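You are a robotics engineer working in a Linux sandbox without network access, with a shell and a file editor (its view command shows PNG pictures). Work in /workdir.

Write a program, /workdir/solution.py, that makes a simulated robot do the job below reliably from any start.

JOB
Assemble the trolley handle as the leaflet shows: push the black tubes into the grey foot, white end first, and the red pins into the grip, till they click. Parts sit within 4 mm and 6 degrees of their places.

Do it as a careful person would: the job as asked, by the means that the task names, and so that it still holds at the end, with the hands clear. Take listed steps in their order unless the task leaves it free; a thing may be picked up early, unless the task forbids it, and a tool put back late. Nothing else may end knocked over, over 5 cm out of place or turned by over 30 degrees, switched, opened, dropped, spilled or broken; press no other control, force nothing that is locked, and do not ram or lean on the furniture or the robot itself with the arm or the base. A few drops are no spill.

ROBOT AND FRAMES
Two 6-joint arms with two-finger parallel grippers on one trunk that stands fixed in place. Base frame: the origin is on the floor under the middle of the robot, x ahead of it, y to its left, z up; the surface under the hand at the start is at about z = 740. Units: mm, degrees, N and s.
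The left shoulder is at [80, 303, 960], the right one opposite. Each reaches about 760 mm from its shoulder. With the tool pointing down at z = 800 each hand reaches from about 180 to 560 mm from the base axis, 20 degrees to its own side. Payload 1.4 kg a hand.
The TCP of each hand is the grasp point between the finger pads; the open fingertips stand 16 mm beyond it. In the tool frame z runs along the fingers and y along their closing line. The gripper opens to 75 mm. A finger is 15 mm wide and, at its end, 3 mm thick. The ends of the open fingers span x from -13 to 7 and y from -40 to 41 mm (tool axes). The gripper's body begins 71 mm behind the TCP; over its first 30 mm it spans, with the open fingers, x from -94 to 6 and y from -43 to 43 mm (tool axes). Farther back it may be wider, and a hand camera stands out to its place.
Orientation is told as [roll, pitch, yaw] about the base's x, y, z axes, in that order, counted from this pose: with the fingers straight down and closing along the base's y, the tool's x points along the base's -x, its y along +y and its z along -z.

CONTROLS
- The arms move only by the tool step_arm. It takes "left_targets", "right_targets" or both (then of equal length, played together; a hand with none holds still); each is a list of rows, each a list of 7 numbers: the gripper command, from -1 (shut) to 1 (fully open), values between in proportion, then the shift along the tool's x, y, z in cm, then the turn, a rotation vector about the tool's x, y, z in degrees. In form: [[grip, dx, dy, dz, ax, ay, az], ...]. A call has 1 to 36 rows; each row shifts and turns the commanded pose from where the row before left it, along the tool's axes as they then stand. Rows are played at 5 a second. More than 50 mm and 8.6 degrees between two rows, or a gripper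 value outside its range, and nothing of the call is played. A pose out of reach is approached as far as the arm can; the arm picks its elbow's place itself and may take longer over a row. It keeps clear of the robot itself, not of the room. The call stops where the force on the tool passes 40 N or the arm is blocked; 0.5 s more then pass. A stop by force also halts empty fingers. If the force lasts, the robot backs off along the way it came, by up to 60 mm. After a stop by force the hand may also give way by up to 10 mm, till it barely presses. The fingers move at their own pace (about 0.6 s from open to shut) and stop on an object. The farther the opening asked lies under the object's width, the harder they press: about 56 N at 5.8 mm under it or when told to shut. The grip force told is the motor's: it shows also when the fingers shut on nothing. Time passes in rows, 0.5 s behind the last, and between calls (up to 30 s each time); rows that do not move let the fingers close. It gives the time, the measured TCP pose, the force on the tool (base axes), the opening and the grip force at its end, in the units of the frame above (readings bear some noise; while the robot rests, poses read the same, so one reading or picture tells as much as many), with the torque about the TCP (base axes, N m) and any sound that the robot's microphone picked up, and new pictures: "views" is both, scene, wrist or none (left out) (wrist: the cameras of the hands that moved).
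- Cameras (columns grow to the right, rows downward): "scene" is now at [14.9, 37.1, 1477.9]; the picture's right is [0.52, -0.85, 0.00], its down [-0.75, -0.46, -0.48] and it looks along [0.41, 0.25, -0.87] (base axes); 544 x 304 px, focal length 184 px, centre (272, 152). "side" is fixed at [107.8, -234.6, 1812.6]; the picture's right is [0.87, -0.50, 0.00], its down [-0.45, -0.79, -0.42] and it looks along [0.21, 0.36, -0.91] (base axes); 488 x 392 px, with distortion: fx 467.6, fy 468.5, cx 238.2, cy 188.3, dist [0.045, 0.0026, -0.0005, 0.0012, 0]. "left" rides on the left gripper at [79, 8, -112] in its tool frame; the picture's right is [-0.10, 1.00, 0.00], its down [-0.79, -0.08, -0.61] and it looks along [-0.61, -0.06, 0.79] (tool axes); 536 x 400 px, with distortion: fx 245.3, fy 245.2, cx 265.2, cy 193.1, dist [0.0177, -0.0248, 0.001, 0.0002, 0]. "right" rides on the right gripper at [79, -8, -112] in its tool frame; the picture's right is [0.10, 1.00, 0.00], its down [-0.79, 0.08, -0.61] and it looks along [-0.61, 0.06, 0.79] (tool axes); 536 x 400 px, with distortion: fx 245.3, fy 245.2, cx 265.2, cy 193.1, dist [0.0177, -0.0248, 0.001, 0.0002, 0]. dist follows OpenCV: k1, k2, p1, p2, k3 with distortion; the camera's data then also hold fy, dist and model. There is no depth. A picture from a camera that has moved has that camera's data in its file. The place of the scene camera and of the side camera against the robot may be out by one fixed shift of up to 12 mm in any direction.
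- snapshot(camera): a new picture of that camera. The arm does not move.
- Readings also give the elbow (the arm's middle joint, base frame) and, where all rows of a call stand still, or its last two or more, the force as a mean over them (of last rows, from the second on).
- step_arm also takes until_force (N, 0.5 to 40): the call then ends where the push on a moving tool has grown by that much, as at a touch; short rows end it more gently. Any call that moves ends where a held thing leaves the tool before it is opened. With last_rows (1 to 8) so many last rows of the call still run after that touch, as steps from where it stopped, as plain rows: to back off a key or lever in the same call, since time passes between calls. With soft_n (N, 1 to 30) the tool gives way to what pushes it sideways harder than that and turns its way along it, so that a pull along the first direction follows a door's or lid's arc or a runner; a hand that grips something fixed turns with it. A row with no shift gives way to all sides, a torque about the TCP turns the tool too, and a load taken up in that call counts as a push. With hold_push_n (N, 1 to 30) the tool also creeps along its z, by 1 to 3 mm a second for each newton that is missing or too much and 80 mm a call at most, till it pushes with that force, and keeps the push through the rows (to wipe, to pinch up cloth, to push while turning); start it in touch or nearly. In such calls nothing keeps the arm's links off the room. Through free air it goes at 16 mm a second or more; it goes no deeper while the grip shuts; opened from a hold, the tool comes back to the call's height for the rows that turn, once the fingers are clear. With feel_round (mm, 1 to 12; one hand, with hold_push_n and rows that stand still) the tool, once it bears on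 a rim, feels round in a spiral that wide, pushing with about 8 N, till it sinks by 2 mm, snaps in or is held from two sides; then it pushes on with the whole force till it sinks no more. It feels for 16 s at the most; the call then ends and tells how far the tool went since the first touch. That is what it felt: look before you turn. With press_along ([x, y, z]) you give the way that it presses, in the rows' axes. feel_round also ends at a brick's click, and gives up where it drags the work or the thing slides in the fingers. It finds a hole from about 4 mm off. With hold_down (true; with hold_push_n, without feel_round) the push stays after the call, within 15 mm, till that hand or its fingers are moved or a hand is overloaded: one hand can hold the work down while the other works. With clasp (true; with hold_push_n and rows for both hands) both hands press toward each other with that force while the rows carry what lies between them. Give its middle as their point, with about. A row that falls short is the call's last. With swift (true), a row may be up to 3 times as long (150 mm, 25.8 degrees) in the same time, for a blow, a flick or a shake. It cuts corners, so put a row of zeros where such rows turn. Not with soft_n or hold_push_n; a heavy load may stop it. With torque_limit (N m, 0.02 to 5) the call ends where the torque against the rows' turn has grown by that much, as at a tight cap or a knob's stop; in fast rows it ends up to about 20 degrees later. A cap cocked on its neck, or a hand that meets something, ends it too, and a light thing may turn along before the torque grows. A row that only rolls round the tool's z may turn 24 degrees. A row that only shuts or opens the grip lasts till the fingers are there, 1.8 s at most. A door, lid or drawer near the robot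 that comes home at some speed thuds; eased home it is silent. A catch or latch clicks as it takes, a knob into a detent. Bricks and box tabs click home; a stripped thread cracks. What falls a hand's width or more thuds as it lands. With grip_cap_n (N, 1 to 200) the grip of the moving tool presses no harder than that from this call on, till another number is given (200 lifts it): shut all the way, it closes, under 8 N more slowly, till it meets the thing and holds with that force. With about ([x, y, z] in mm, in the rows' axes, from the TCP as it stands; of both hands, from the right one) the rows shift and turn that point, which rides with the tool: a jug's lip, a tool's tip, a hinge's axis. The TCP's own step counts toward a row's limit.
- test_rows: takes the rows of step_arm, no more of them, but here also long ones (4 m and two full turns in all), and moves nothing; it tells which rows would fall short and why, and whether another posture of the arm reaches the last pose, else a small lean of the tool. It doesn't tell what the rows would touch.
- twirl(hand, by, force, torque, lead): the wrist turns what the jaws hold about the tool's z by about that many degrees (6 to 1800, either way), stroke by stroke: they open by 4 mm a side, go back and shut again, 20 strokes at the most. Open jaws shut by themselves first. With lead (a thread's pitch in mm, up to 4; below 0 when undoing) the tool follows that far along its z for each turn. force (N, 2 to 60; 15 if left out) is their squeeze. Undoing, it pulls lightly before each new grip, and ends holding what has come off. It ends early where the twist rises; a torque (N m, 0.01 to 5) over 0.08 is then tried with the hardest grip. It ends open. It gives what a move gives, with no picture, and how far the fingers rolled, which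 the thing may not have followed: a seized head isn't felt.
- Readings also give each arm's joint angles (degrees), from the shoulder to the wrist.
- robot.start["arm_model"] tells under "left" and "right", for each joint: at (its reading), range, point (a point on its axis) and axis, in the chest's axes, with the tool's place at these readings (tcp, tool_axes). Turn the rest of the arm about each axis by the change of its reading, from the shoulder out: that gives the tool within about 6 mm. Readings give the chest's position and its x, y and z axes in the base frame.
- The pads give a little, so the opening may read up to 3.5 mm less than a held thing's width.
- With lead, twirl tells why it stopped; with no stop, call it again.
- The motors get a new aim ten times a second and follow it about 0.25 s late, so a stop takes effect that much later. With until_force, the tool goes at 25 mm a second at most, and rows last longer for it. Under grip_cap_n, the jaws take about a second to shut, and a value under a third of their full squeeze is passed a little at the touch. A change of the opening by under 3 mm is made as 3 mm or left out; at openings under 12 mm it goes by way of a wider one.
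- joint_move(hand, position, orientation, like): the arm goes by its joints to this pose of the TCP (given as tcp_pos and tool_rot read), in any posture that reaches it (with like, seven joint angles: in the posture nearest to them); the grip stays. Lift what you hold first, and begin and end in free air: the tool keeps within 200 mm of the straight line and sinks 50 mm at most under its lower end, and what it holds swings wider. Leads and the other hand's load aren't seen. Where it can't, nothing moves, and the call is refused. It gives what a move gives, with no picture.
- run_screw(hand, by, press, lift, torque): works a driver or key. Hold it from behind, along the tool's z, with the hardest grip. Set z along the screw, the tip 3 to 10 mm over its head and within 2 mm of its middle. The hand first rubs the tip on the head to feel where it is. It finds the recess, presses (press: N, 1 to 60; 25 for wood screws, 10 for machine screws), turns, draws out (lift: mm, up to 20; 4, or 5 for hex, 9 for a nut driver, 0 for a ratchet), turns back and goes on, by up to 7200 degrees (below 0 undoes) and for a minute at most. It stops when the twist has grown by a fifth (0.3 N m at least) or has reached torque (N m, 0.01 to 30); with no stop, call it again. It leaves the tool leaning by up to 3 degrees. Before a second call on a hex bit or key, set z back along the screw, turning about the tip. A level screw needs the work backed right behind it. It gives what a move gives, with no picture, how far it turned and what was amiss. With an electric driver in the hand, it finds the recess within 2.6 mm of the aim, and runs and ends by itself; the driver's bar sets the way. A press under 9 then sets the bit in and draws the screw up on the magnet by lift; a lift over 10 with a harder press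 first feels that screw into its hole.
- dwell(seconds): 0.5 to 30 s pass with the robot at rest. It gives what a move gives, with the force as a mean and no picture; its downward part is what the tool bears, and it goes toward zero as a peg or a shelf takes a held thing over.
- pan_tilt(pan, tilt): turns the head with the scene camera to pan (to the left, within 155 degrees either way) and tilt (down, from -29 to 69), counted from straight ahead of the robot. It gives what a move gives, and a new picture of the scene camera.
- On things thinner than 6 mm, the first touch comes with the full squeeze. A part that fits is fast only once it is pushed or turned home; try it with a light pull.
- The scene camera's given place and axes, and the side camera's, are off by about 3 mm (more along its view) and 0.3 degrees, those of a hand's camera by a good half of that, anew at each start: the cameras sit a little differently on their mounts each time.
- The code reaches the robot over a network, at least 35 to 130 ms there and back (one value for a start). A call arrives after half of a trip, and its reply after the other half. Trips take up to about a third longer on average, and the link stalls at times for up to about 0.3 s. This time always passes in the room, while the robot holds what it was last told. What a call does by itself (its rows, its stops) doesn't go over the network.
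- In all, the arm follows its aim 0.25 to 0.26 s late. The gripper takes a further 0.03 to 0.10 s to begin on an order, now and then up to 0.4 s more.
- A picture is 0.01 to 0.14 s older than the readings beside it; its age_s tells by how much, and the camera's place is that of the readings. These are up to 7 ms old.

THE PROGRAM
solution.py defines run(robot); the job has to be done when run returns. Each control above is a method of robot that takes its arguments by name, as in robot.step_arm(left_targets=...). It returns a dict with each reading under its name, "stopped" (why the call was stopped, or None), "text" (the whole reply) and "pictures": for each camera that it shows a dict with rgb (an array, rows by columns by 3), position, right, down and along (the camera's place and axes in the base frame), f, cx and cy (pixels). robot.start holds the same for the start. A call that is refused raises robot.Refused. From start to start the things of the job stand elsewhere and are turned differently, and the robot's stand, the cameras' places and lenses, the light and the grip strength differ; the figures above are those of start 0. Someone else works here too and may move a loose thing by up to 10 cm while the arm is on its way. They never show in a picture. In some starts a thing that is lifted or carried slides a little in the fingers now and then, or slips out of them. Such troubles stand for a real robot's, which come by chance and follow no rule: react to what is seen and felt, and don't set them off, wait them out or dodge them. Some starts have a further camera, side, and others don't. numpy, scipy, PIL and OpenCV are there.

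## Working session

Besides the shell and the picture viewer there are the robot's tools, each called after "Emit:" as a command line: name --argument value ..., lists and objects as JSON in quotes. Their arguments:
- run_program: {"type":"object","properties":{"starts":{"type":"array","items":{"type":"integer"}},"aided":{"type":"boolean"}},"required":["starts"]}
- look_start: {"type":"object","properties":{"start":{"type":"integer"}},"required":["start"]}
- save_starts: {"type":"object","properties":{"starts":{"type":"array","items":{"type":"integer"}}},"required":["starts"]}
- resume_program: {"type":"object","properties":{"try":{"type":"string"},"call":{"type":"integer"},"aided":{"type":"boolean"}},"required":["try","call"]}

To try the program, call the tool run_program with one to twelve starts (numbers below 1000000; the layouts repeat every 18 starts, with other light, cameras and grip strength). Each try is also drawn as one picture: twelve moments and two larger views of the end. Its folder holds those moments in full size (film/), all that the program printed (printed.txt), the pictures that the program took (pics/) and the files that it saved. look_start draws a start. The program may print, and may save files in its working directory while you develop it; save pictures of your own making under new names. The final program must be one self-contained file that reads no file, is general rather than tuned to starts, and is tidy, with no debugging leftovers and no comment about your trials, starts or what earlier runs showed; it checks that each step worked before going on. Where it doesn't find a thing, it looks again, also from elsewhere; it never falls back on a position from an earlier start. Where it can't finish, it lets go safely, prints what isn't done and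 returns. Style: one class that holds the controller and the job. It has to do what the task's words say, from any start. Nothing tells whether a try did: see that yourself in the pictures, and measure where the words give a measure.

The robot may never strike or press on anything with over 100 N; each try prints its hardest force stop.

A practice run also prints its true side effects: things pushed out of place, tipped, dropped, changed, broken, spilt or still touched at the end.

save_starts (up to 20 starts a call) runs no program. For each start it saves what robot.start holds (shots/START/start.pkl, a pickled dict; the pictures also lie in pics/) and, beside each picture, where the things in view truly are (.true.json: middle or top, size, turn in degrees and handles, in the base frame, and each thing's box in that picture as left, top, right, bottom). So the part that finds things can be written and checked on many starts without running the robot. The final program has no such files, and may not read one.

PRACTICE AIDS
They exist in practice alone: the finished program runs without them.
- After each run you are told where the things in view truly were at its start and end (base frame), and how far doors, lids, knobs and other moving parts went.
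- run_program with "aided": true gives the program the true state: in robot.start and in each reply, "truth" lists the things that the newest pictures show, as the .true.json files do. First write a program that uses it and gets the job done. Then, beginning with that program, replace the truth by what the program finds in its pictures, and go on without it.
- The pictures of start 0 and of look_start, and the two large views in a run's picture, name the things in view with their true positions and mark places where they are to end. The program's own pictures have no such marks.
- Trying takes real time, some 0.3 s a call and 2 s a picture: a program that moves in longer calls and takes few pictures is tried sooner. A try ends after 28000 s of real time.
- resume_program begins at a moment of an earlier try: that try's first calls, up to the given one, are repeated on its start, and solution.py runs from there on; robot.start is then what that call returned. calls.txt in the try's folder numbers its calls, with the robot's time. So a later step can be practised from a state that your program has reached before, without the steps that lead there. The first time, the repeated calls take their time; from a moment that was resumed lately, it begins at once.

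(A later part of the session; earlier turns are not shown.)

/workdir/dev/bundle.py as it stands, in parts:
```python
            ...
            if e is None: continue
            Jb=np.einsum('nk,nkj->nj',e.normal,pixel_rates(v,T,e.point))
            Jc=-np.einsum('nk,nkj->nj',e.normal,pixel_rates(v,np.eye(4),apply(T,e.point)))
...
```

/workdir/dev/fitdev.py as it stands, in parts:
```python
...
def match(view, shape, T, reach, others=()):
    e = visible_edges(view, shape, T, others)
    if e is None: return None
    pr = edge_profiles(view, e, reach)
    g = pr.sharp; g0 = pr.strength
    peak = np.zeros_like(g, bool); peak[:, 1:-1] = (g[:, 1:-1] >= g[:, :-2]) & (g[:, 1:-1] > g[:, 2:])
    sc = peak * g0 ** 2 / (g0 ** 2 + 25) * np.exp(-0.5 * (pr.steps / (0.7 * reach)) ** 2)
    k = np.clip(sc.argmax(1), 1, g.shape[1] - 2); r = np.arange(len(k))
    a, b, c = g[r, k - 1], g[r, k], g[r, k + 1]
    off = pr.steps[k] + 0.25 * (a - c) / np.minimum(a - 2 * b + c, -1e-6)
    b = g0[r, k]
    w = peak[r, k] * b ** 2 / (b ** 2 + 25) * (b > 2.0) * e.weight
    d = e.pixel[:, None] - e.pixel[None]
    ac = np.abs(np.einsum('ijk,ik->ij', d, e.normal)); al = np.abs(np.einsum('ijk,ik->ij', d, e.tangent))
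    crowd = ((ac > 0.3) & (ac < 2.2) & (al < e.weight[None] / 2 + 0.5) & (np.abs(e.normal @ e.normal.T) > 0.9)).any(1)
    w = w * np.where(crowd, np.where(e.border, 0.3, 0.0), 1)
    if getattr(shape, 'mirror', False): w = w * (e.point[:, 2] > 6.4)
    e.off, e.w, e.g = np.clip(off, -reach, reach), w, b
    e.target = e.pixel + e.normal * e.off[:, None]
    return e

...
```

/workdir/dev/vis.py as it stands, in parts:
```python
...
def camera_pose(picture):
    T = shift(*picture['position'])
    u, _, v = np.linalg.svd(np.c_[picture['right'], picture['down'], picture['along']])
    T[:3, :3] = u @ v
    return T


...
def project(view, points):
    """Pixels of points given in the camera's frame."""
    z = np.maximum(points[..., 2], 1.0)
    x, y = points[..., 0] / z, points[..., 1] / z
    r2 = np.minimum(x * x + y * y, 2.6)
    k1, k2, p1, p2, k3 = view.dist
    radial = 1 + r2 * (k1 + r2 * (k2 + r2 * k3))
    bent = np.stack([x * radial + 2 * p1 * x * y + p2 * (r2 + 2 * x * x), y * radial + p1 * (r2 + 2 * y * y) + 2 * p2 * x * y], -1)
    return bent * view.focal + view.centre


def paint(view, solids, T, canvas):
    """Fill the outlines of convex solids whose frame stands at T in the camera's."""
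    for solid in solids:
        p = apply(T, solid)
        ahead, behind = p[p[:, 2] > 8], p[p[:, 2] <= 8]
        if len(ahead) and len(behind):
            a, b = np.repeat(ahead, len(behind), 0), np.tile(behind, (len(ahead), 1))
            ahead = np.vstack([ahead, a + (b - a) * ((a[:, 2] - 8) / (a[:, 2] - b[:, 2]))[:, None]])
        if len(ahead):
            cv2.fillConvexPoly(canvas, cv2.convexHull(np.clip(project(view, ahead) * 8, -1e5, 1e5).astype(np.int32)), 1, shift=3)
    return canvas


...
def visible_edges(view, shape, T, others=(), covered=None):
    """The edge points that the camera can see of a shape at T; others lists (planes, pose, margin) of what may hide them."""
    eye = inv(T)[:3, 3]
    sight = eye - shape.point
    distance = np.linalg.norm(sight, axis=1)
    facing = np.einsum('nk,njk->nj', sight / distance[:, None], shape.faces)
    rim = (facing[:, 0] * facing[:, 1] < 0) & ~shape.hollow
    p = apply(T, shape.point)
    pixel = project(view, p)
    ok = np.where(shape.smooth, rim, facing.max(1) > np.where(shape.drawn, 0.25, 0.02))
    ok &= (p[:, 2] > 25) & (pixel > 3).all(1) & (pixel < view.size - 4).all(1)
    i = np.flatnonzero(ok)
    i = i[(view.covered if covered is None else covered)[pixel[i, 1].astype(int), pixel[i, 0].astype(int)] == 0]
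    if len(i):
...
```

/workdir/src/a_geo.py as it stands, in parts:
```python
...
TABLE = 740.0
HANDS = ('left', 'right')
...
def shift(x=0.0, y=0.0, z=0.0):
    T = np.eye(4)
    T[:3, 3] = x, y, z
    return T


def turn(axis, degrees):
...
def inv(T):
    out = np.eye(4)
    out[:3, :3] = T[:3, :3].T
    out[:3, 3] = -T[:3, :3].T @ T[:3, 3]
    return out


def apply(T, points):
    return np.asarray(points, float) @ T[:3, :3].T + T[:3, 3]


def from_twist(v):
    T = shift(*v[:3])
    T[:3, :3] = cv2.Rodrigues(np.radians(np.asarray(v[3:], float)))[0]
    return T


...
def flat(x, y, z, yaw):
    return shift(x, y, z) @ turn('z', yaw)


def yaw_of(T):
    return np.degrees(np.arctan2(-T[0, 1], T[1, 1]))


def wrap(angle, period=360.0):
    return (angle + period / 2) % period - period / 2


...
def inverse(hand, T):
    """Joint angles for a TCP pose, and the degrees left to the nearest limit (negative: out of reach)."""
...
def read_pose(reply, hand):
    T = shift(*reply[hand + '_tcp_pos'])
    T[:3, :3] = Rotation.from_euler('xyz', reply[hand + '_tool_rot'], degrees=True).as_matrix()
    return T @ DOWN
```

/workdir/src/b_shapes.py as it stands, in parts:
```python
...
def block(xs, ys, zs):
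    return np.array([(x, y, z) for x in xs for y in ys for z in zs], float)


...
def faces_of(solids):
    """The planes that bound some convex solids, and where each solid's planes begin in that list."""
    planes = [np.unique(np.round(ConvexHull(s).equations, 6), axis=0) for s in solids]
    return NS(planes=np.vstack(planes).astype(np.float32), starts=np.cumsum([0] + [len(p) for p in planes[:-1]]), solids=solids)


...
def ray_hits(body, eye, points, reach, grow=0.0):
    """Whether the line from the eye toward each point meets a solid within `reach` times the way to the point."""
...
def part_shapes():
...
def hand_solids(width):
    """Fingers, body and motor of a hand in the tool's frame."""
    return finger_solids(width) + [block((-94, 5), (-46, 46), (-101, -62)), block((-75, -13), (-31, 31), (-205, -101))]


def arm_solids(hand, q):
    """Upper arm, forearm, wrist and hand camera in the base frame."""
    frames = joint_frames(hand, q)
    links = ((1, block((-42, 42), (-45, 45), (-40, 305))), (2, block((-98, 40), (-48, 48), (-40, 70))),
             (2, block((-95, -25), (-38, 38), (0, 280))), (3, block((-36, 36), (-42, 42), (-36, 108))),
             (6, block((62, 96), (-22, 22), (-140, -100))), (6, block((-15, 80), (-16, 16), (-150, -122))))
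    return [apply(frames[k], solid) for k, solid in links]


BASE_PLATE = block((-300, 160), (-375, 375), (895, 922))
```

View /workdir/tmp/a.png

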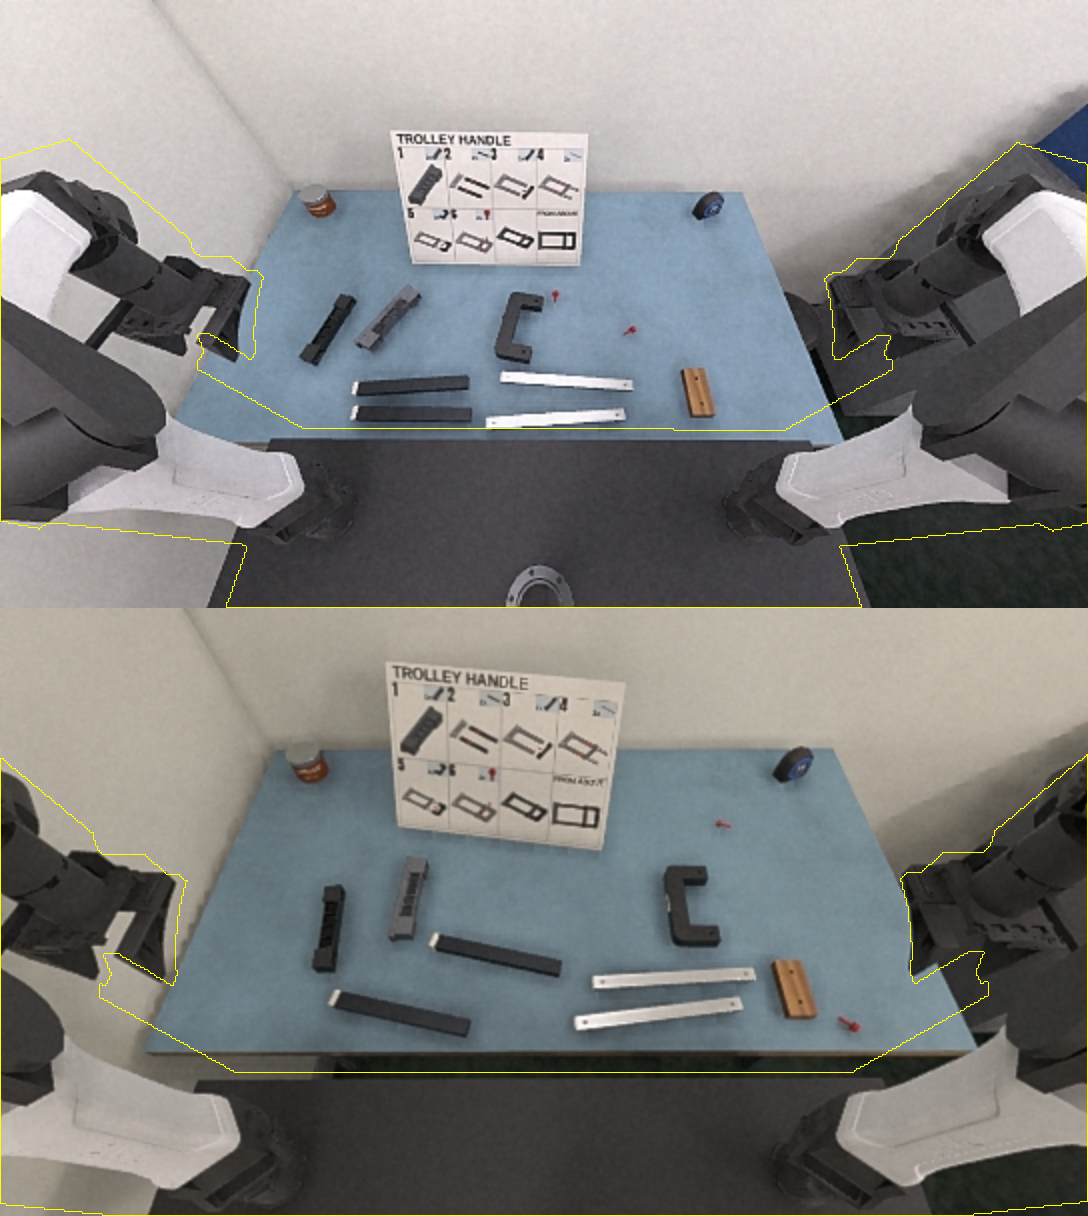

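```bash
cd /workdir; sed -i 's/BASE_PLATE = block((-300, 160), (-375, 375), (895, 922))/BASE_PLATE = block((-300, 152), (-375, 375), (895, 922))/; s/block((-42, 42), (-45, 45), (-40, 305))/block((-32, 32), (-42, 42), (-35, 295))/' src/b_shapes.py
cat > src/c_vision.py <<'E'


# ---------------------------------------------------------------- pictures

GAMMA = 2.2
CELL = 2.5
GRID = np.stack(np.meshgrid(np.arange(40, 900, CELL), np.arange(-760, 760, CELL), indexing='ij'), -1)


def cell_of(points):
    cells = np.round((np.asarray(points)[..., :2] - GRID[0, 0]) / CELL).astype(int)
    return np.clip(cells[..., 0], 0, GRID.shape[0] - 1), np.clip(cells[..., 1], 0, GRID.shape[1] - 1)


def ramp(value, start, end):
    return np.clip((value - start) / (end - start), 0, 1).astype(np.float32)


def make_view(picture):
    pose = shift(*picture['position'])
    u, _, v = np.linalg.svd(np.c_[picture['right'], picture['down'], picture['along']])
    pose[:3, :3] = u @ v
    rgb = picture['rgb'].astype(np.float32)
    return NS(rgb=rgb, pose=pose, size=np.array(rgb.shape[1::-1]), maps={}, dist=np.asarray(picture.get('dist', np.zeros(5)), float),
              focal=np.array([picture['f'], picture.get('fy', picture['f'])]), centre=np.array([picture['cx'], picture['cy']]) - 0.5)


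def read_colours(view, bare):
    """Sort the pixels by colour, against the mat's as it shows where the table is expected to be bare."""
    soft = cv2.GaussianBlur(view.rgb, (0, 0), 0.6)
    logs = np.log(soft + 8)
    blue, light = logs[..., 2] - logs[..., 0], logs.mean(2)
    sample = bare & (light > np.log(50))
    if sample.sum() < 500:
        sample = light > np.log(50)
    sample &= blue >= np.percentile(blue[sample], 40)
    blue, light = blue - np.median(blue[sample]), light - np.median(light[sample])
    view.light = light
    view.mat = ramp(blue, -0.22, -0.1) * ramp(light, -0.9, -0.6)
    view.red = ramp(logs[..., 0] - logs[..., 1], 0.25, 0.75) * ramp(logs[..., 1] - logs[..., 2], 0.4, 0.25)
    view.shades = np.dstack([view.rgb.mean(2), 0.7 * (soft[..., 2] - soft[..., 0]), view.rgb[..., 0] - view.rgb[..., 1]]).astype(np.float32)
    view.tint = logs[..., 0] - logs[..., 2]


def project(view, points):
    """Pixels of points given in the camera's frame."""
    z = np.maximum(points[..., 2], 1.0)
    x, y = points[..., 0] / z, points[..., 1] / z
    r2 = np.minimum(x * x + y * y, 2.6)
    k1, k2, p1, p2, k3 = view.dist
    radial = 1 + r2 * (k1 + r2 * (k2 + r2 * k3))
    bent = np.stack([x * radial + 2 * p1 * x * y + p2 * (r2 + 2 * x * x), y * radial + p1 * (r2 + 2 * y * y) + 2 * p2 * x * y], -1)
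    return bent * view.focal + view.centre


def paint(view, solids, T, canvas=None):
    """Fill the outlines of convex solids whose frame stands at T in the camera's."""
    if canvas is None:
        canvas = np.zeros(view.rgb.shape[:2], np.uint8)
    for solid in solids:
        p = apply(T, solid)
        ahead, behind = p[p[:, 2] > 8], p[p[:, 2] <= 8]
        if len(ahead) and len(behind):
            a, b = np.repeat(ahead, len(behind), 0), np.tile(behind, (len(ahead), 1))
            ahead = np.vstack([ahead, a + (b - a) * ((a[:, 2] - 8) / (a[:, 2] - b[:, 2]))[:, None]])
        if len(ahead):
            cv2.fillConvexPoly(canvas, cv2.convexHull(np.clip(project(view, ahead) * 8, -1e5, 1e5).astype(np.int32)), 1, shift=3)
    return canvas


def grown(mask, radius):
    return cv2.dilate(mask.astype(np.uint8), cv2.getStructuringElement(cv2.MORPH_ELLIPSE, (2 * radius + 1, 2 * radius + 1)))


def lookup(image, pixels):
    out = cv2.remap(image, pixels.reshape(len(pixels), -1, 2).astype(np.float32), None, cv2.INTER_LINEAR, borderValue=0)
    return out.reshape(pixels.shape[:-1] + image.shape[2:])


def pixel_rates(view, T, points):
    """How the points' pixels move with a twist of their frame."""
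    p = apply(T, points)
    lens = np.zeros((len(p), 2, 3))
    lens[:, 0, 0], lens[:, 1, 1] = view.focal[0] / p[:, 2], view.focal[1] / p[:, 2]
    lens[:, :, 2] = -view.focal * p[:, :2] / p[:, 2:] ** 2
    by_shift = lens @ T[:3, :3]
    return np.concatenate([by_shift, np.radians(np.cross(points[:, None], by_shift))], 2)


def visible_edges(view, shape, T, others=()):
    """The edge points that the camera sees of a shape at T; others lists (solids, pose, margin) of what may hide them."""
    eye = inv(T)[:3, 3]
    sight = eye - shape.point
    distance = np.linalg.norm(sight, axis=1)
    facing = np.einsum('nk,njk->nj', sight / distance[:, None], shape.faces)
    rim = (facing[:, 0] * facing[:, 1] < 0) & ~shape.hollow
    p = apply(T, shape.point)
    pixel = project(view, p)
    ok = np.where(shape.smooth, rim, facing.max(1) > np.where(shape.drawn, 0.25, 0.02))
    ok &= (p[:, 2] > 25) & (pixel > 5).all(1) & (pixel < view.size - 6).all(1)
    if shape.colour == 'silver':
        ok &= shape.point[:, 2] > shape.rest - 0.1
    i = np.flatnonzero(ok)
    for body, pose, margin in others:
        if len(i):
            back = inv(pose)
            i = i[~ray_hits(body, back[:3, 3], apply(back, p[i]), 1 - 1 / distance[i], margin)]
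    if len(i):
        i = i[~ray_hits(shape.body, eye, shape.point[i], 1 - 0.6 / distance[i], -0.1)]
    tangent = (project(view, apply(T, shape.point[i] + 0.2 * shape.along[i])) - pixel[i]) / 0.2
    span = np.linalg.norm(tangent, axis=1)
    i, tangent, span = i[span > 0.05], tangent[span > 0.05], span[span > 0.05]
    if len(i) < 6:
        return None
    tangent /= span[:, None]
    normal = np.c_[-tangent[:, 1], tangent[:, 0]]
    across = (np.c_[normal / view.focal, np.zeros(len(i))] * p[i, 2:]) @ T[:3, :3]
    outline = shape.body if shape.colour != 'silver' else faces_of([block(shape.boxes[0][:2], shape.boxes[0][2:], (shape.rest - 0.1, shape.rest))])
    solid = [ray_hits(outline, eye, shape.point[i] + s * 1.2 * across, 9.0) for s in (1, -1)]
    normal[solid[0] & ~solid[1]] *= -1
    return NS(index=i, point=shape.point[i], pixel=pixel[i], normal=normal, tangent=tangent, border=solid[0] != solid[1], length=span * shape.length[i])


def ground_of(view, shape):
    """How much each pixel looks like the ground that this shape stands out from."""
    return 1 - view.red if shape.colour == 'red' else view.mat


def edge_map(view, shape, blur):
    """Per pixel the slope of the ground and the doubled direction of any edge, both about 1 on a clean edge."""
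    key = (shape.colour == 'red', blur)
    if key not in view.maps:
        ground = ground_of(view, shape)
        dx, dy = (cv2.Sobel(view.shades[..., :2], cv2.CV_32F, a, b) / 8 for a, b in ((1, 0), (0, 1)))
        power = (dx * dx + dy * dy).sum(2) + 20
        layers = [cv2.Sobel(ground, cv2.CV_32F, a, b) / 8 for a, b in ((1, 0), (0, 1))]
        layers += [(dx * dx - dy * dy).sum(2) / power / 3, (2 * dx * dy).sum(2) / power / 3]
        view.maps[key] = cv2.GaussianBlur(np.dstack(layers), (0, 0), blur) * np.float32(2.5 * np.hypot(blur, 1))
    return view.maps[key]


def search_pose(view, shape, T, edges, spread):
    """The twist, within a covariance, that lays these edges best on the picture's: sampling from coarse to fine."""
    rng = np.random.default_rng(0)
    weight = edges.length * np.where(edges.border, 1, 0.4)
    k = rng.choice(len(weight), 240, p=weight / weight.sum())
    point, normal = edges.point[k], edges.normal[k]
    wanted = np.c_[normal * edges.border[k, None], 0.5 * (normal[:, 0] ** 2 - normal[:, 1] ** 2), normal.prod(1)].astype(np.float32)
    rates = pixel_rates(view, T, point)
    across = np.einsum('nk,nkj->nj', normal, rates)
    width = np.sqrt(np.einsum('ni,ij,nj->n', across, spread, across).mean())
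    whiten = np.linalg.inv(np.linalg.cholesky(spread))
    best, cloud, count = np.zeros((1, 6)), spread, 2500 if width > 4 else 500
    for blur in [b for b in (6.0, 4.0, 2.5) if b < width / 1.5][:3] + [1.5, 1.0, 1.0]:
        twists = np.vstack([best, best[rng.integers(len(best), size=count)] + rng.multivariate_normal(np.zeros(6), cloud, count)])
        moved = point + twists[:, None, :3] + np.cross(np.radians(twists[:, None, 3:]), point)
        pixels = project(view, apply(T, moved).astype(np.float32))
        score = np.einsum('mnk,nk->m', lookup(edge_map(view, shape, blur), pixels), wanted) / len(k) - 0.004 * ((twists @ whiten.T) ** 2).sum(1)
        order = np.argsort(-score)
        best, count = twists[order[:6]], 500
        cloud = 0.5 * np.cov(twists[order[:25]].T) + 0.001 * spread
    return best[0]


def match_edges(view, shape, edges, reach, crowded):
    """For each edge point the offset to the picture's nearest edge along its normal, and a weight."""
    steps = np.arange(-reach - 2.5, reach + 2.6, 0.5)
    line = edges.pixel[:, None] + steps[None, :, None] * edges.normal[:, None]
    shades = sum(lookup(view.shades, line + t * edges.tangent[:, None]) for t in (-1.2, 0, 1.2)) / 3
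    slope = (shades[:, 7:-3] - shades[:, 3:-7]) / 2
    linear = (np.maximum(shades[..., 0], 1) / 128) ** GAMMA * 64 / GAMMA
    strength, sharp = np.hypot(slope[..., 0], slope[..., 1]), np.hypot(linear[:, 7:-3] - linear[:, 3:-7], 0.5 * slope[..., 1])
    if shape.colour == 'red':
        strength = sharp = np.maximum(-slope[..., 2], 0) * edges.border[:, None]
    steps = steps[5:-5]
    peak = np.zeros(sharp.shape, bool)
    peak[:, 1:-1] = (sharp[:, 1:-1] >= sharp[:, :-2]) & (sharp[:, 1:-1] > sharp[:, 2:])
    trust = peak * (strength > 2) * strength ** 2 / (strength ** 2 + 25)
    rows, k = np.arange(len(trust)), np.clip((trust * np.exp(-(steps / reach) ** 2)).argmax(1), 1, len(steps) - 2)
    a, b, c = (sharp[rows, k + j] for j in (-1, 0, 1))
    offset = np.clip(steps[k] + 0.25 * (a - c) / np.minimum(a - 2 * b + c, -1e-6), -reach, reach)
    gaps = edges.pixel[:, None] - edges.pixel[None]
    aside, ahead = (np.abs(np.einsum('ijk,ik->ij', gaps, way)) for way in (edges.normal, edges.tangent))
    twin = ((aside > 0.3) & (aside < 2.2) & (ahead < edges.length / 2 + 0.5) & (np.abs(edges.normal @ edges.normal.T) > 0.9)).any(1)
    weight = trust[rows, k] * edges.length * np.where(twin, 0.3 * edges.border, 1) * np.where(crowded, 0.5, 1)
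    return offset, weight


def fit_pose(view, shape, T, spread, others, clutter):
    """Refine a shape's pose on the picture's edges. Gives the twist, its information, and how well the outline agrees."""
    twist, prior = np.zeros(6), np.linalg.inv(spread)
    edges = visible_edges(view, shape, T, others)
    if edges is None:
        return None
    across = np.einsum('nk,nkj->nj', edges.normal, pixel_rates(view, T, edges.point))
    if np.einsum('ni,ij,nj->n', across, spread, across).max() > 1:
        twist = search_pose(view, shape, T, edges, spread)
    for reach in (3.0, 2.0, 1.5):
        now = T @ from_twist(twist)
        edges = visible_edges(view, shape, now, others)
        if edges is None:
            return None
        outside = edges.pixel + 3 * edges.normal
        crowded = lookup(clutter, outside) > 0
        offset, weight = match_edges(view, shape, edges, reach, crowded)
        across = np.einsum('nk,nkj->nj', edges.normal, pixel_rates(view, now, edges.point))
        step = np.zeros(6)
        for _ in range(3):
            w = weight / (1 + ((offset - across @ step) / (0.3 * reach)) ** 2) ** 2
            information = across.T @ (across * w[:, None])
            pull = across.T @ (w * offset) + information @ twist
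            step = np.linalg.solve(information + prior, pull) - twist
        twist = twist + step
    clear = edges.border & (~crowded | (shape.colour == 'red'))
    ground = ground_of(view, shape)
    contrast = lookup(ground, outside) - lookup(ground, edges.pixel - 2 * edges.normal)
    met = (weight > 0) & (np.abs(offset - across @ step) < 1)
    seen = edges.length[clear].sum()
    return NS(twist=twist, information=information, pull=pull, seen=seen, length=edges.length.sum(),
              agreement=(edges.length * (met | (contrast > 0.5)))[clear].sum() / max(seen, 1e-6),
              support=(edges.length * met).sum() / edges.length.sum())


def top_view(view, camera, image, height):
    """A picture as it falls on the level plane at some height over the table."""
    points = apply(inv(camera), np.dstack([GRID, np.full(GRID.shape[:2], TABLE + height)]))
    return lookup(image.astype(np.float32), np.where(points[..., 2:] > 20, project(view, points), -9))


def footprint(shape, T, canvas, origin=GRID[0, 0], value=1):
    for box in shape.boxes:
        corners = (apply(T, block(box[:2], box[2:], [0]))[:, :2] - origin) / CELL
        cv2.fillConvexPoly(canvas, cv2.convexHull(np.round(corners[:, ::-1] * 16).astype(np.int32)), value, shift=4)
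    return canvas


def stencil(shape, yaw, ring):
    """Weights of the cells inside a footprint and of those in a band round it."""
    half = int((np.abs(shape.boxes).max() * 1.15 + ring) / CELL) + 2
    cells = np.stack(np.meshgrid(*[np.arange(-half, half + 1) * CELL] * 2, indexing='ij'), -1) @ turn('z', yaw)[:2, :2]
    gap = np.min([np.maximum(np.maximum(b[0] - cells[..., 0], cells[..., 0] - b[1]), np.maximum(b[2] - cells[..., 1], cells[..., 1] - b[3]))
                  for b in shape.boxes], 0)
    inside, band = ramp(gap, 0.5, -2.0), ramp(gap, 0, 2.5) * ramp(gap, ring + 1, ring - 1)
    return inside / inside.sum(), band / band.sum()


def find_shape(view, camera, shape, usable):
    """Where on the table a shape's outline fits the picture best: a list of (score, pose)."""
    solid = {'dark': (1 - view.mat) * (1 - view.red) * ramp(view.tint, 0.55, 0.35), 'silver': (1 - view.mat) * ramp(view.light, -0.45, -0.15) * ramp(view.tint, 0.55, 0.35),
             'red': view.red, 'wood': ramp(view.tint, 0.3, 0.5) * (1 - view.red)}[shape.colour]
    if shape.colour == 'dark':
        solid = solid * np.maximum(ramp(view.light, 0.1, -0.15), 0.3)
    heights = {'silver': [2 * shape.rest], 'red': [shape.rest]}.get(shape.colour, [0, 2 * shape.rest])
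    known = np.min([top_view(view, camera, usable, h) for h in heights], 0)
    filled = np.min([top_view(view, camera, solid, h) for h in heights], 0) * known
    rows, columns = np.nonzero(cv2.blur(filled, (3, 3)) > 0.3)
    if not len(rows):
        return []
    window = np.s_[max(rows.min() - 20, 0):rows.max() + 20, max(columns.min() - 20, 0):columns.max() + 20]
    evidence = filled[window] + 0.5 * (1 - known[window])
    bare = (filled + 0.25 * (1 - known))[window]
    ring = 4 if shape.colour == 'red' else 8

    def scores(yaw):
        inside, band = stencil(shape, yaw, ring)
        return cv2.filter2D(evidence - 0.5, -1, inside, borderType=cv2.BORDER_CONSTANT) + 0.5 - cv2.filter2D(bare, -1, band, borderType=cv2.BORDER_CONSTANT)

    mirrored = len(shape.boxes) == 1
    yaws = np.arange(-90, 90, 2.5) if mirrored else np.arange(-180, 180, 15.0 if shape.colour == 'red' else 4.0)
    best, best_yaw = np.full(evidence.shape, -9, np.float32), np.zeros(evidence.shape)
    for yaw in yaws:
        score = scores(yaw)
        best_yaw[score > best] = yaw
        best = np.maximum(best, score)
    found = []
    for _ in range(5):
        cell = np.unravel_index(best.argmax(), best.shape)
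        T = flat(*GRID[window][cell], TABLE + shape.rest, best_yaw[cell])
        found.append((float(best[cell]), T))
        best[grown(footprint(shape, T, np.zeros(best.shape, np.uint8), GRID[window][0, 0]), 6) > 0] = -9
    return found
E
cat > dev/common.py <<'E'
import pickle,glob,time,sys,os
os.environ['OMP_NUM_THREADS']='1'
SRC=''.join(open(f).read() for f in sorted(glob.glob('/workdir/src/*.py')))
exec(compile(SRC,'SRC','exec'))
np.set_printoptions(precision=1,suppress=True,linewidth=200)
KIND={'handle foot':'foot','guide bezel':'bezel','hand grip':'grip','outer tube':'outer','inner tube':'inner','lock pin':'pin','pin block':'block'}
REST=dict(foot=13,bezel=13,grip=13,outer=9,inner=6.5,pin=7.5,block=10)
def truth_parts(truth):
    out=[]
    for t in truth:
        k=KIND.get(t['name'])
        if k:
            T=flat(t['centre'][0],t['centre'][1],t['centre'][2],t['yaw']+dict(grip=90,block=90).get(k,0))
            if k=='grip': T=T@shift(0,1.5,0)
            out.append((k,T))
    return out
def survey_log(s): return pickle.load(open(glob.glob(f'/workdir/runs/00[89]_start{s}/log.pkl')[0],'rb'))
def all_truth(L):
    d={}
    for l in L:
        for t in l.get('truth',[]): d[(t['name'],round(t['centre'][0]/8),round(t['centre'][1]/8))]=t
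    return truth_parts(d.values())
E
cat > tmp/t1.py <<'E'
exec(open('/workdir/dev/common.py').read())
S=part_shapes()
for s in map(int,sys.argv[1:]):
    L=survey_log(s); l=[l for l in L if l['tag']=='scene'][0]; tr=all_truth(L)
    v=make_view(l['pictures']['scene']); C=inv(v.pose); m=paint(v,[BASE_PLATE],C)
    for h in HANDS:
        T=read_pose(l,h); paint(v,hand_solids(75),C@T,m); paint(v,arm_solids(h,inverse(h,T)[0]),C,m)
    bare=(paint(v,[block((280,560),(-300,200),[TABLE])],C)>0)&(m==0)
    read_colours(v,bare)
    big=cv2.morphologyEx(((v.mat>0.8)&(m==0)&(abs(v.light)<0.45)).astype(np.uint8),cv2.MORPH_OPEN,np.ones((5,5),np.uint8))
    n,lab,st,_=cv2.connectedComponentsWithStats(big); k=1+st[1:,4].argmax()
    hull=cv2.fillConvexPoly(np.zeros_like(m),cv2.convexHull(cv2.findNonZero((lab==k).astype(np.uint8))),1)
    usable=(hull>0)&(m==0)
    out=[];t0=time.time()
    for k,sh in S.items():
        o=k+':'
        for sc,T in find_shape(v,v.pose,sh,usable)[:4]:
            kk,TT=min(tr,key=lambda a:np.linalg.norm(a[1][:2,3]-T[:2,3])); d=np.linalg.norm(TT[:2,3]-T[:2,3])
            if kk==k and d<25: o+=f' [{sc:.2f} {d:.0f}mm {wrap(yaw_of(T)-yaw_of(TT)):.0f}]'
            elif sc>0.35: o+=f' {sc:.2f}{kk[:2] if d<60 else ""}'
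        out.append(o)
    print(s,' '.join(out),round(time.time()-t0,1))
    cv2.imwrite(f'/workdir/tmp/m{s:02d}.png',np.dstack([v.mat*255,usable*80,v.red*255]))
E
(python3 tmp/t1.py 0 1 2 3 4 5 6 7 8 > tmp/o1 & python3 tmp/t1.py 9 10 11 12 13 14 15 16 17 > tmp/o2; wait); cat tmp/o1 tmp/o2
```

```text
0 foot: 0.62be 0.56ou 0.56gr 0.51ou bezel: [0.81 10mm -1] 0.71ou 0.67ou 0.65gr grip: [0.75 7mm -1] [0.58 4mm -1] 0.50 0.50 outer: [0.71 8mm 1] [0.70 9mm 1] 0.60be 0.55 inner: [0.83 6mm -1] [0.82 7mm -2] 0.50 0.49 pin: 0.46 0.46 0.45 0.44 block: [0.73 4mm 0] 0.47 0.47 0.47 7.6
1 foot: 0.59be 0.58gr 0.53 [0.51 5mm 0] bezel: [0.77 5mm -2] 0.69ou 0.68ou 0.65gr grip: [0.73 3mm -1] [0.56 5mm -1] 0.52 0.52 outer: [0.81 6mm -0] [0.81 4mm -0] 0.60be 0.50 inner: [0.79 6mm 0] [0.76 5mm -2] 0.50 0.49 pin: 0.46in 0.46 0.46 0.45bl block: [0.74 8mm 0] 0.48 0.46 0.46 7.0
2 foot: [0.63 12mm 2] 0.61be 0.51gr 0.48 bezel: [0.80 16mm 0] 0.63fo 0.61ou 0.61ou grip: [0.66 6mm 0] 0.50 0.50 0.50 outer: [0.76 12mm 0] [0.69 10mm -0] 0.64be 0.49 inner: [0.76 10mm -0] [0.73 6mm 1] 0.54 0.51 pin: 0.46bl 0.46 0.46 0.45 block: [0.71 7mm 0] 0.43 0.43 0.43 6.6
3 foot: 0.66gr 0.62be 0.60 0.49 bezel: [0.80 3mm -1] 0.72gr 0.63 0.61ou grip: [0.83 5mm -2] [0.56 8mm 6] 0.52 0.52 outer: [0.58 3mm -2] 0.58be 0.52gr 0.51 inner: [0.71 5mm -1] [0.68 3mm -1] 0.52 0.50 pin: 0.46 0.46 0.46 0.46 block: [0.83 5mm 0] 0.50 0.45 0.43 7.2
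4 foot: 0.63be 0.53gr [0.48 13mm -180] 0.48 bezel: [0.82 9mm 1] 0.61gr 0.59ou 0.58fo grip: [0.71 8mm 0] [0.54 3mm 0] 0.50 0.50 outer: [0.68 10mm -1] 0.65be [0.60 13mm 0] 0.48 inner: [0.72 9mm 0] [0.71 7mm 0] 0.52 0.49 pin: 0.46 0.46 0.46 0.45bl block: [0.75 7mm 0] 0.45 0.43 0.43 6.5
5 foot: 0.66gr 0.66be [0.63 8mm 2] 0.54ou bezel: [0.86 8mm -1] 0.76ou 0.71gr 0.69fo grip: [0.82 8mm 0] [0.59 13mm -4] 0.50be 0.50 outer: [0.87 9mm 0] 0.64be [0.61 6mm -0] 0.57 inner: [0.80 10mm 0] [0.73 6mm 1] 0.50 0.49 pin: 0.47 0.46 0.46 0.45 block: [0.83 10mm 0] 0.48 0.46 0.46 7.4
6 foot: 0.60be 0.53gr 0.49 0.48 bezel: [0.79 7mm 0] 0.62ou 0.59gr 0.55ou grip: [0.70 8mm -0] [0.53 13mm -4] 0.50 0.50 outer: [0.69 5mm 2] 0.61be [0.55 5mm 1] 0.49 inner: [0.88 7mm 0] [0.84 5mm 0] 0.54 0.51 pin: 0.46 0.46 0.46 0.46 block: [0.77 10mm 0] 0.46 0.44 0.43 6.6
7 foot: 0.60be 0.57gr [0.57 10mm 0] 0.54ou bezel: [0.79 9mm -2] 0.75ou 0.66gr 0.61fo grip: [0.75 8mm 1] 0.50 0.50 0.50 outer: [0.82 8mm -2] 0.59be 0.53 [0.51 10mm 1] inner: [0.85 10mm 0] 0.49 [0.49 16mm -2] 0.49 pin: 0.47 0.46 0.45 0.45 block: [0.67 10mm 0] 0.47 0.47 0.46 7.6
8 foot: [0.59 4mm 0] 0.57 0.56be 0.54gr bezel: [0.74 4mm -1] 0.65fo 0.63 0.61gr grip: [0.70 2mm -3] [0.57 8mm -3] 0.50 0.50 outer: 0.62be [0.61 2mm 0] [0.58 3mm -1] 0.54 inner: [0.81 1mm 0] [0.76 2mm 0] 0.51 0.51 pin: 0.48 0.47 0.46 0.46 block: [0.71 0mm 0] 0.49 0.45 0.43 6.0
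9 foot: 0.60be 0.49 0.49gr 0.48 bezel: [0.78 2mm 1] 0.61ou 0.56gr 0.55fo grip: [0.63 5mm 1] 0.51 0.51 0.51 outer: [0.71 2mm 0] [0.68 2mm -0] 0.62be 0.48 inner: [0.81 3mm -0] [0.80 4mm 0] 0.50 0.49 pin: block: 0.43 0.43 0.43 0.43 6.2
10 foot: [0.64 11mm 2] 0.63be 0.54gr 0.53ou bezel: [0.84 13mm 1] 0.72ou 0.70fo 0.64gr grip: [0.71 4mm -2] [0.63 9mm 2] 0.50 0.50 outer: [0.80 12mm -0] 0.65be 0.53 0.50fo inner: [0.74 6mm 0] 0.49 0.49 0.49 pin: 0.47 0.47 0.46 0.46 block: [0.61 4mm 0] 0.47 0.47 0.46 7.5
11 foot: 0.62be 0.55 0.53ou 0.51gr bezel: [0.82 0mm 0] 0.73ou 0.63 0.57gr grip: [0.68 2mm 1] [0.51 6mm 5] 0.50 0.50 outer: [0.80 2mm 0] 0.62be 0.57 [0.54 6mm -0] inner: [0.80 1mm 0] [0.77 2mm -0] 0.52 0.51 pin: 0.46in 0.46 0.46 0.46 block: [0.78 3mm 0] 0.50 0.46 0.44 7.2
12 foot: 0.57be [0.56 5mm 2] 0.50 0.49ou bezel: [0.74 4mm -1] 0.68ou 0.61fo 0.55 grip: [0.64 13mm -1] [0.51 21mm -1] 0.51 0.51 outer: [0.76 5mm 1] 0.60be [0.57 7mm -1] 0.49 inner: [0.74 9mm 0] [0.61 8mm 0] 0.52 0.50 pin: 0.46 0.46 0.46 0.46 block: [0.80 14mm 0] 0.49 0.48 0.45 7.0
13 foot: [0.71 14mm -1] 0.67gr 0.65be 0.56ou bezel: [0.85 22mm 0] 0.78ou 0.76ou 0.70gr grip: [0.84 9mm 1] [0.58 12mm -3] 0.52 0.52 outer: [0.86 15mm 0] [0.83 14mm -2] 0.56be 0.50gr inner: [0.84 6mm -0] [0.82 4mm -1] 0.53 0.52 pin: [0.47 5mm 95] 0.46 0.46 0.46 block: [0.80 4mm 0] 0.47 0.46 0.46 7.0
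14 foot: 0.60be 0.54 0.51gr 0.49 bezel: [0.79 1mm 3] 0.66ou 0.63ou 0.60 grip: [0.67 2mm 3] [0.59 7mm 3] 0.52 0.51 outer: [0.76 1mm -0] [0.67 2mm -2] 0.64be 0.52 inner: [0.76 0mm 0] [0.75 1mm -0] 0.51 0.51 pin: 0.46bl 0.46 0.46 0.46 block: [0.81 2mm 0] 0.48 0.46 0.46 7.3
15 foot: 0.58be 0.51ou 0.51 0.50 bezel: [0.77 14mm 2] 0.69ou 0.65ou 0.60gr grip: [0.61 13mm 1] [0.55 9mm -3] 0.50 0.50 outer: [0.71 12mm -0] [0.69 14mm 0] 0.63be 0.57 inner: [0.72 12mm 1] [0.66 12mm 0] 0.49 0.49 pin: block: [0.49 15mm 0] 0.48 0.46 0.46 7.3
16 foot: 0.65be 0.64gr [0.62 12mm 3] 0.56 bezel: [0.85 9mm 2] 0.68fo 0.68gr 0.68ou grip: [0.78 9mm -3] [0.60 8mm -3] 0.53 0.53 outer: [0.77 8mm 0] [0.66 12mm 0] 0.65be 0.52 inner: [0.78 8mm 0] [0.77 7mm -0] 0.52 0.51 pin: 0.46 0.46 0.46 [0.45 7mm 83] block: [0.82 7mm 0] 0.45 0.44 0.43pi 7.4
17 foot: 0.64gr 0.48 0.48 0.48 bezel: 0.67gr 0.65ou 0.65ou [0.62 2mm 0] grip: [0.69 4mm 2] 0.50 0.50 0.50 outer: [0.77 1mm 0] [0.73 2mm -2] 0.56be 0.48 inner: [0.77 5mm 2] [0.70 3mm 0] 0.49 0.49 pin: 0.46 0.46in 0.46 0.46pi block: 4.1[ WARN:0@6.948] global loadsave.cpp:1063 imwrite_ Unsupported depth image for selected encoder is fallbacked to CV_8U.
[ WARN:0@8.366] global loadsave.cpp:1063 imwrite_ Unsupported depth image for selected encoder is fallbacked to CV_8U.
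```

```bash
cd /workdir; cat > tmp/t2.py <<'E'
exec(open('/workdir/dev/common.py').read())
rows=[]
for s in map(int,sys.argv[1:]):
    L=survey_log(s); l=[l for l in L if l['tag']=='scene'][0]; tr=all_truth(L)
    v=make_view(l['pictures']['scene']); C=inv(v.pose)
    bare=(paint(v,[block((280,560),(-300,200),[TABLE])],C)>0)
    read_colours(v,bare)
    lg=np.log(v.rgb+8); rg=lg[...,0]-lg[...,1]
    w=np.s_[110:225,130:380]
    ims=[v.rgb[...,::-1]]+[np.dstack([a]*3) for a in (v.mat*255,128+v.light*150,128+rg*200)]
    rows.append(np.hstack([cv2.resize(np.clip(i[w],0,255).astype(np.uint8),None,fx=1.6,fy=1.6,interpolation=cv2.INTER_NEAREST) for i in ims]))
    for k,T in tr:
        if k in('pin','block'):
            u=project(v,apply(C,T[:3,3])).round().astype(int); p=v.rgb[u[1]-5:u[1]+6,u[0]-5:u[0]+6].reshape(-1,3); print(s,k,p[(p[:,0]-p[:,1]).argsort()[-5:]].mean(0),np.median(v.rgb[bare],0))
cv2.imwrite('/workdir/tmp/a.png',np.vstack(rows))
E
python3 tmp/t2.py 0 9 15 12 4
```

```text
0 pin [107.4  48.8  58.6] [131. 152. 172.]
0 pin [111.4  43.   52.2] [131. 152. 172.]
0 block [165.6 119.6  84.6] [131. 152. 172.]
9 pin [94.8 79.8 96.4] [102. 142. 167.]
9 pin [105.2  86.8 102.4] [102. 142. 167.]
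9 block [133.4 113.8  82.4] [102. 142. 167.]
15 pin [111.6  67.4  84. ] [123. 158. 188.]
15 pin [139.2  88.  105. ] [123. 158. 188.]
15 block [164.8 132.8  98.8] [123. 158. 188.]
12 pin [147.2  73.8  74.2] [121. 138. 145.]
12 pin [131.2  81.2  83.8] [121. 138. 145.]
12 block [165.2 116.   73.4] [121. 138. 145.]
4 pin [115.6  59.4  66.2] [119. 140. 152.]
4 pin [112.2  70.2  78.6] [119. 140. 152.]
4 block [176.6 129.6  88.6] [119. 140. 152.]
```

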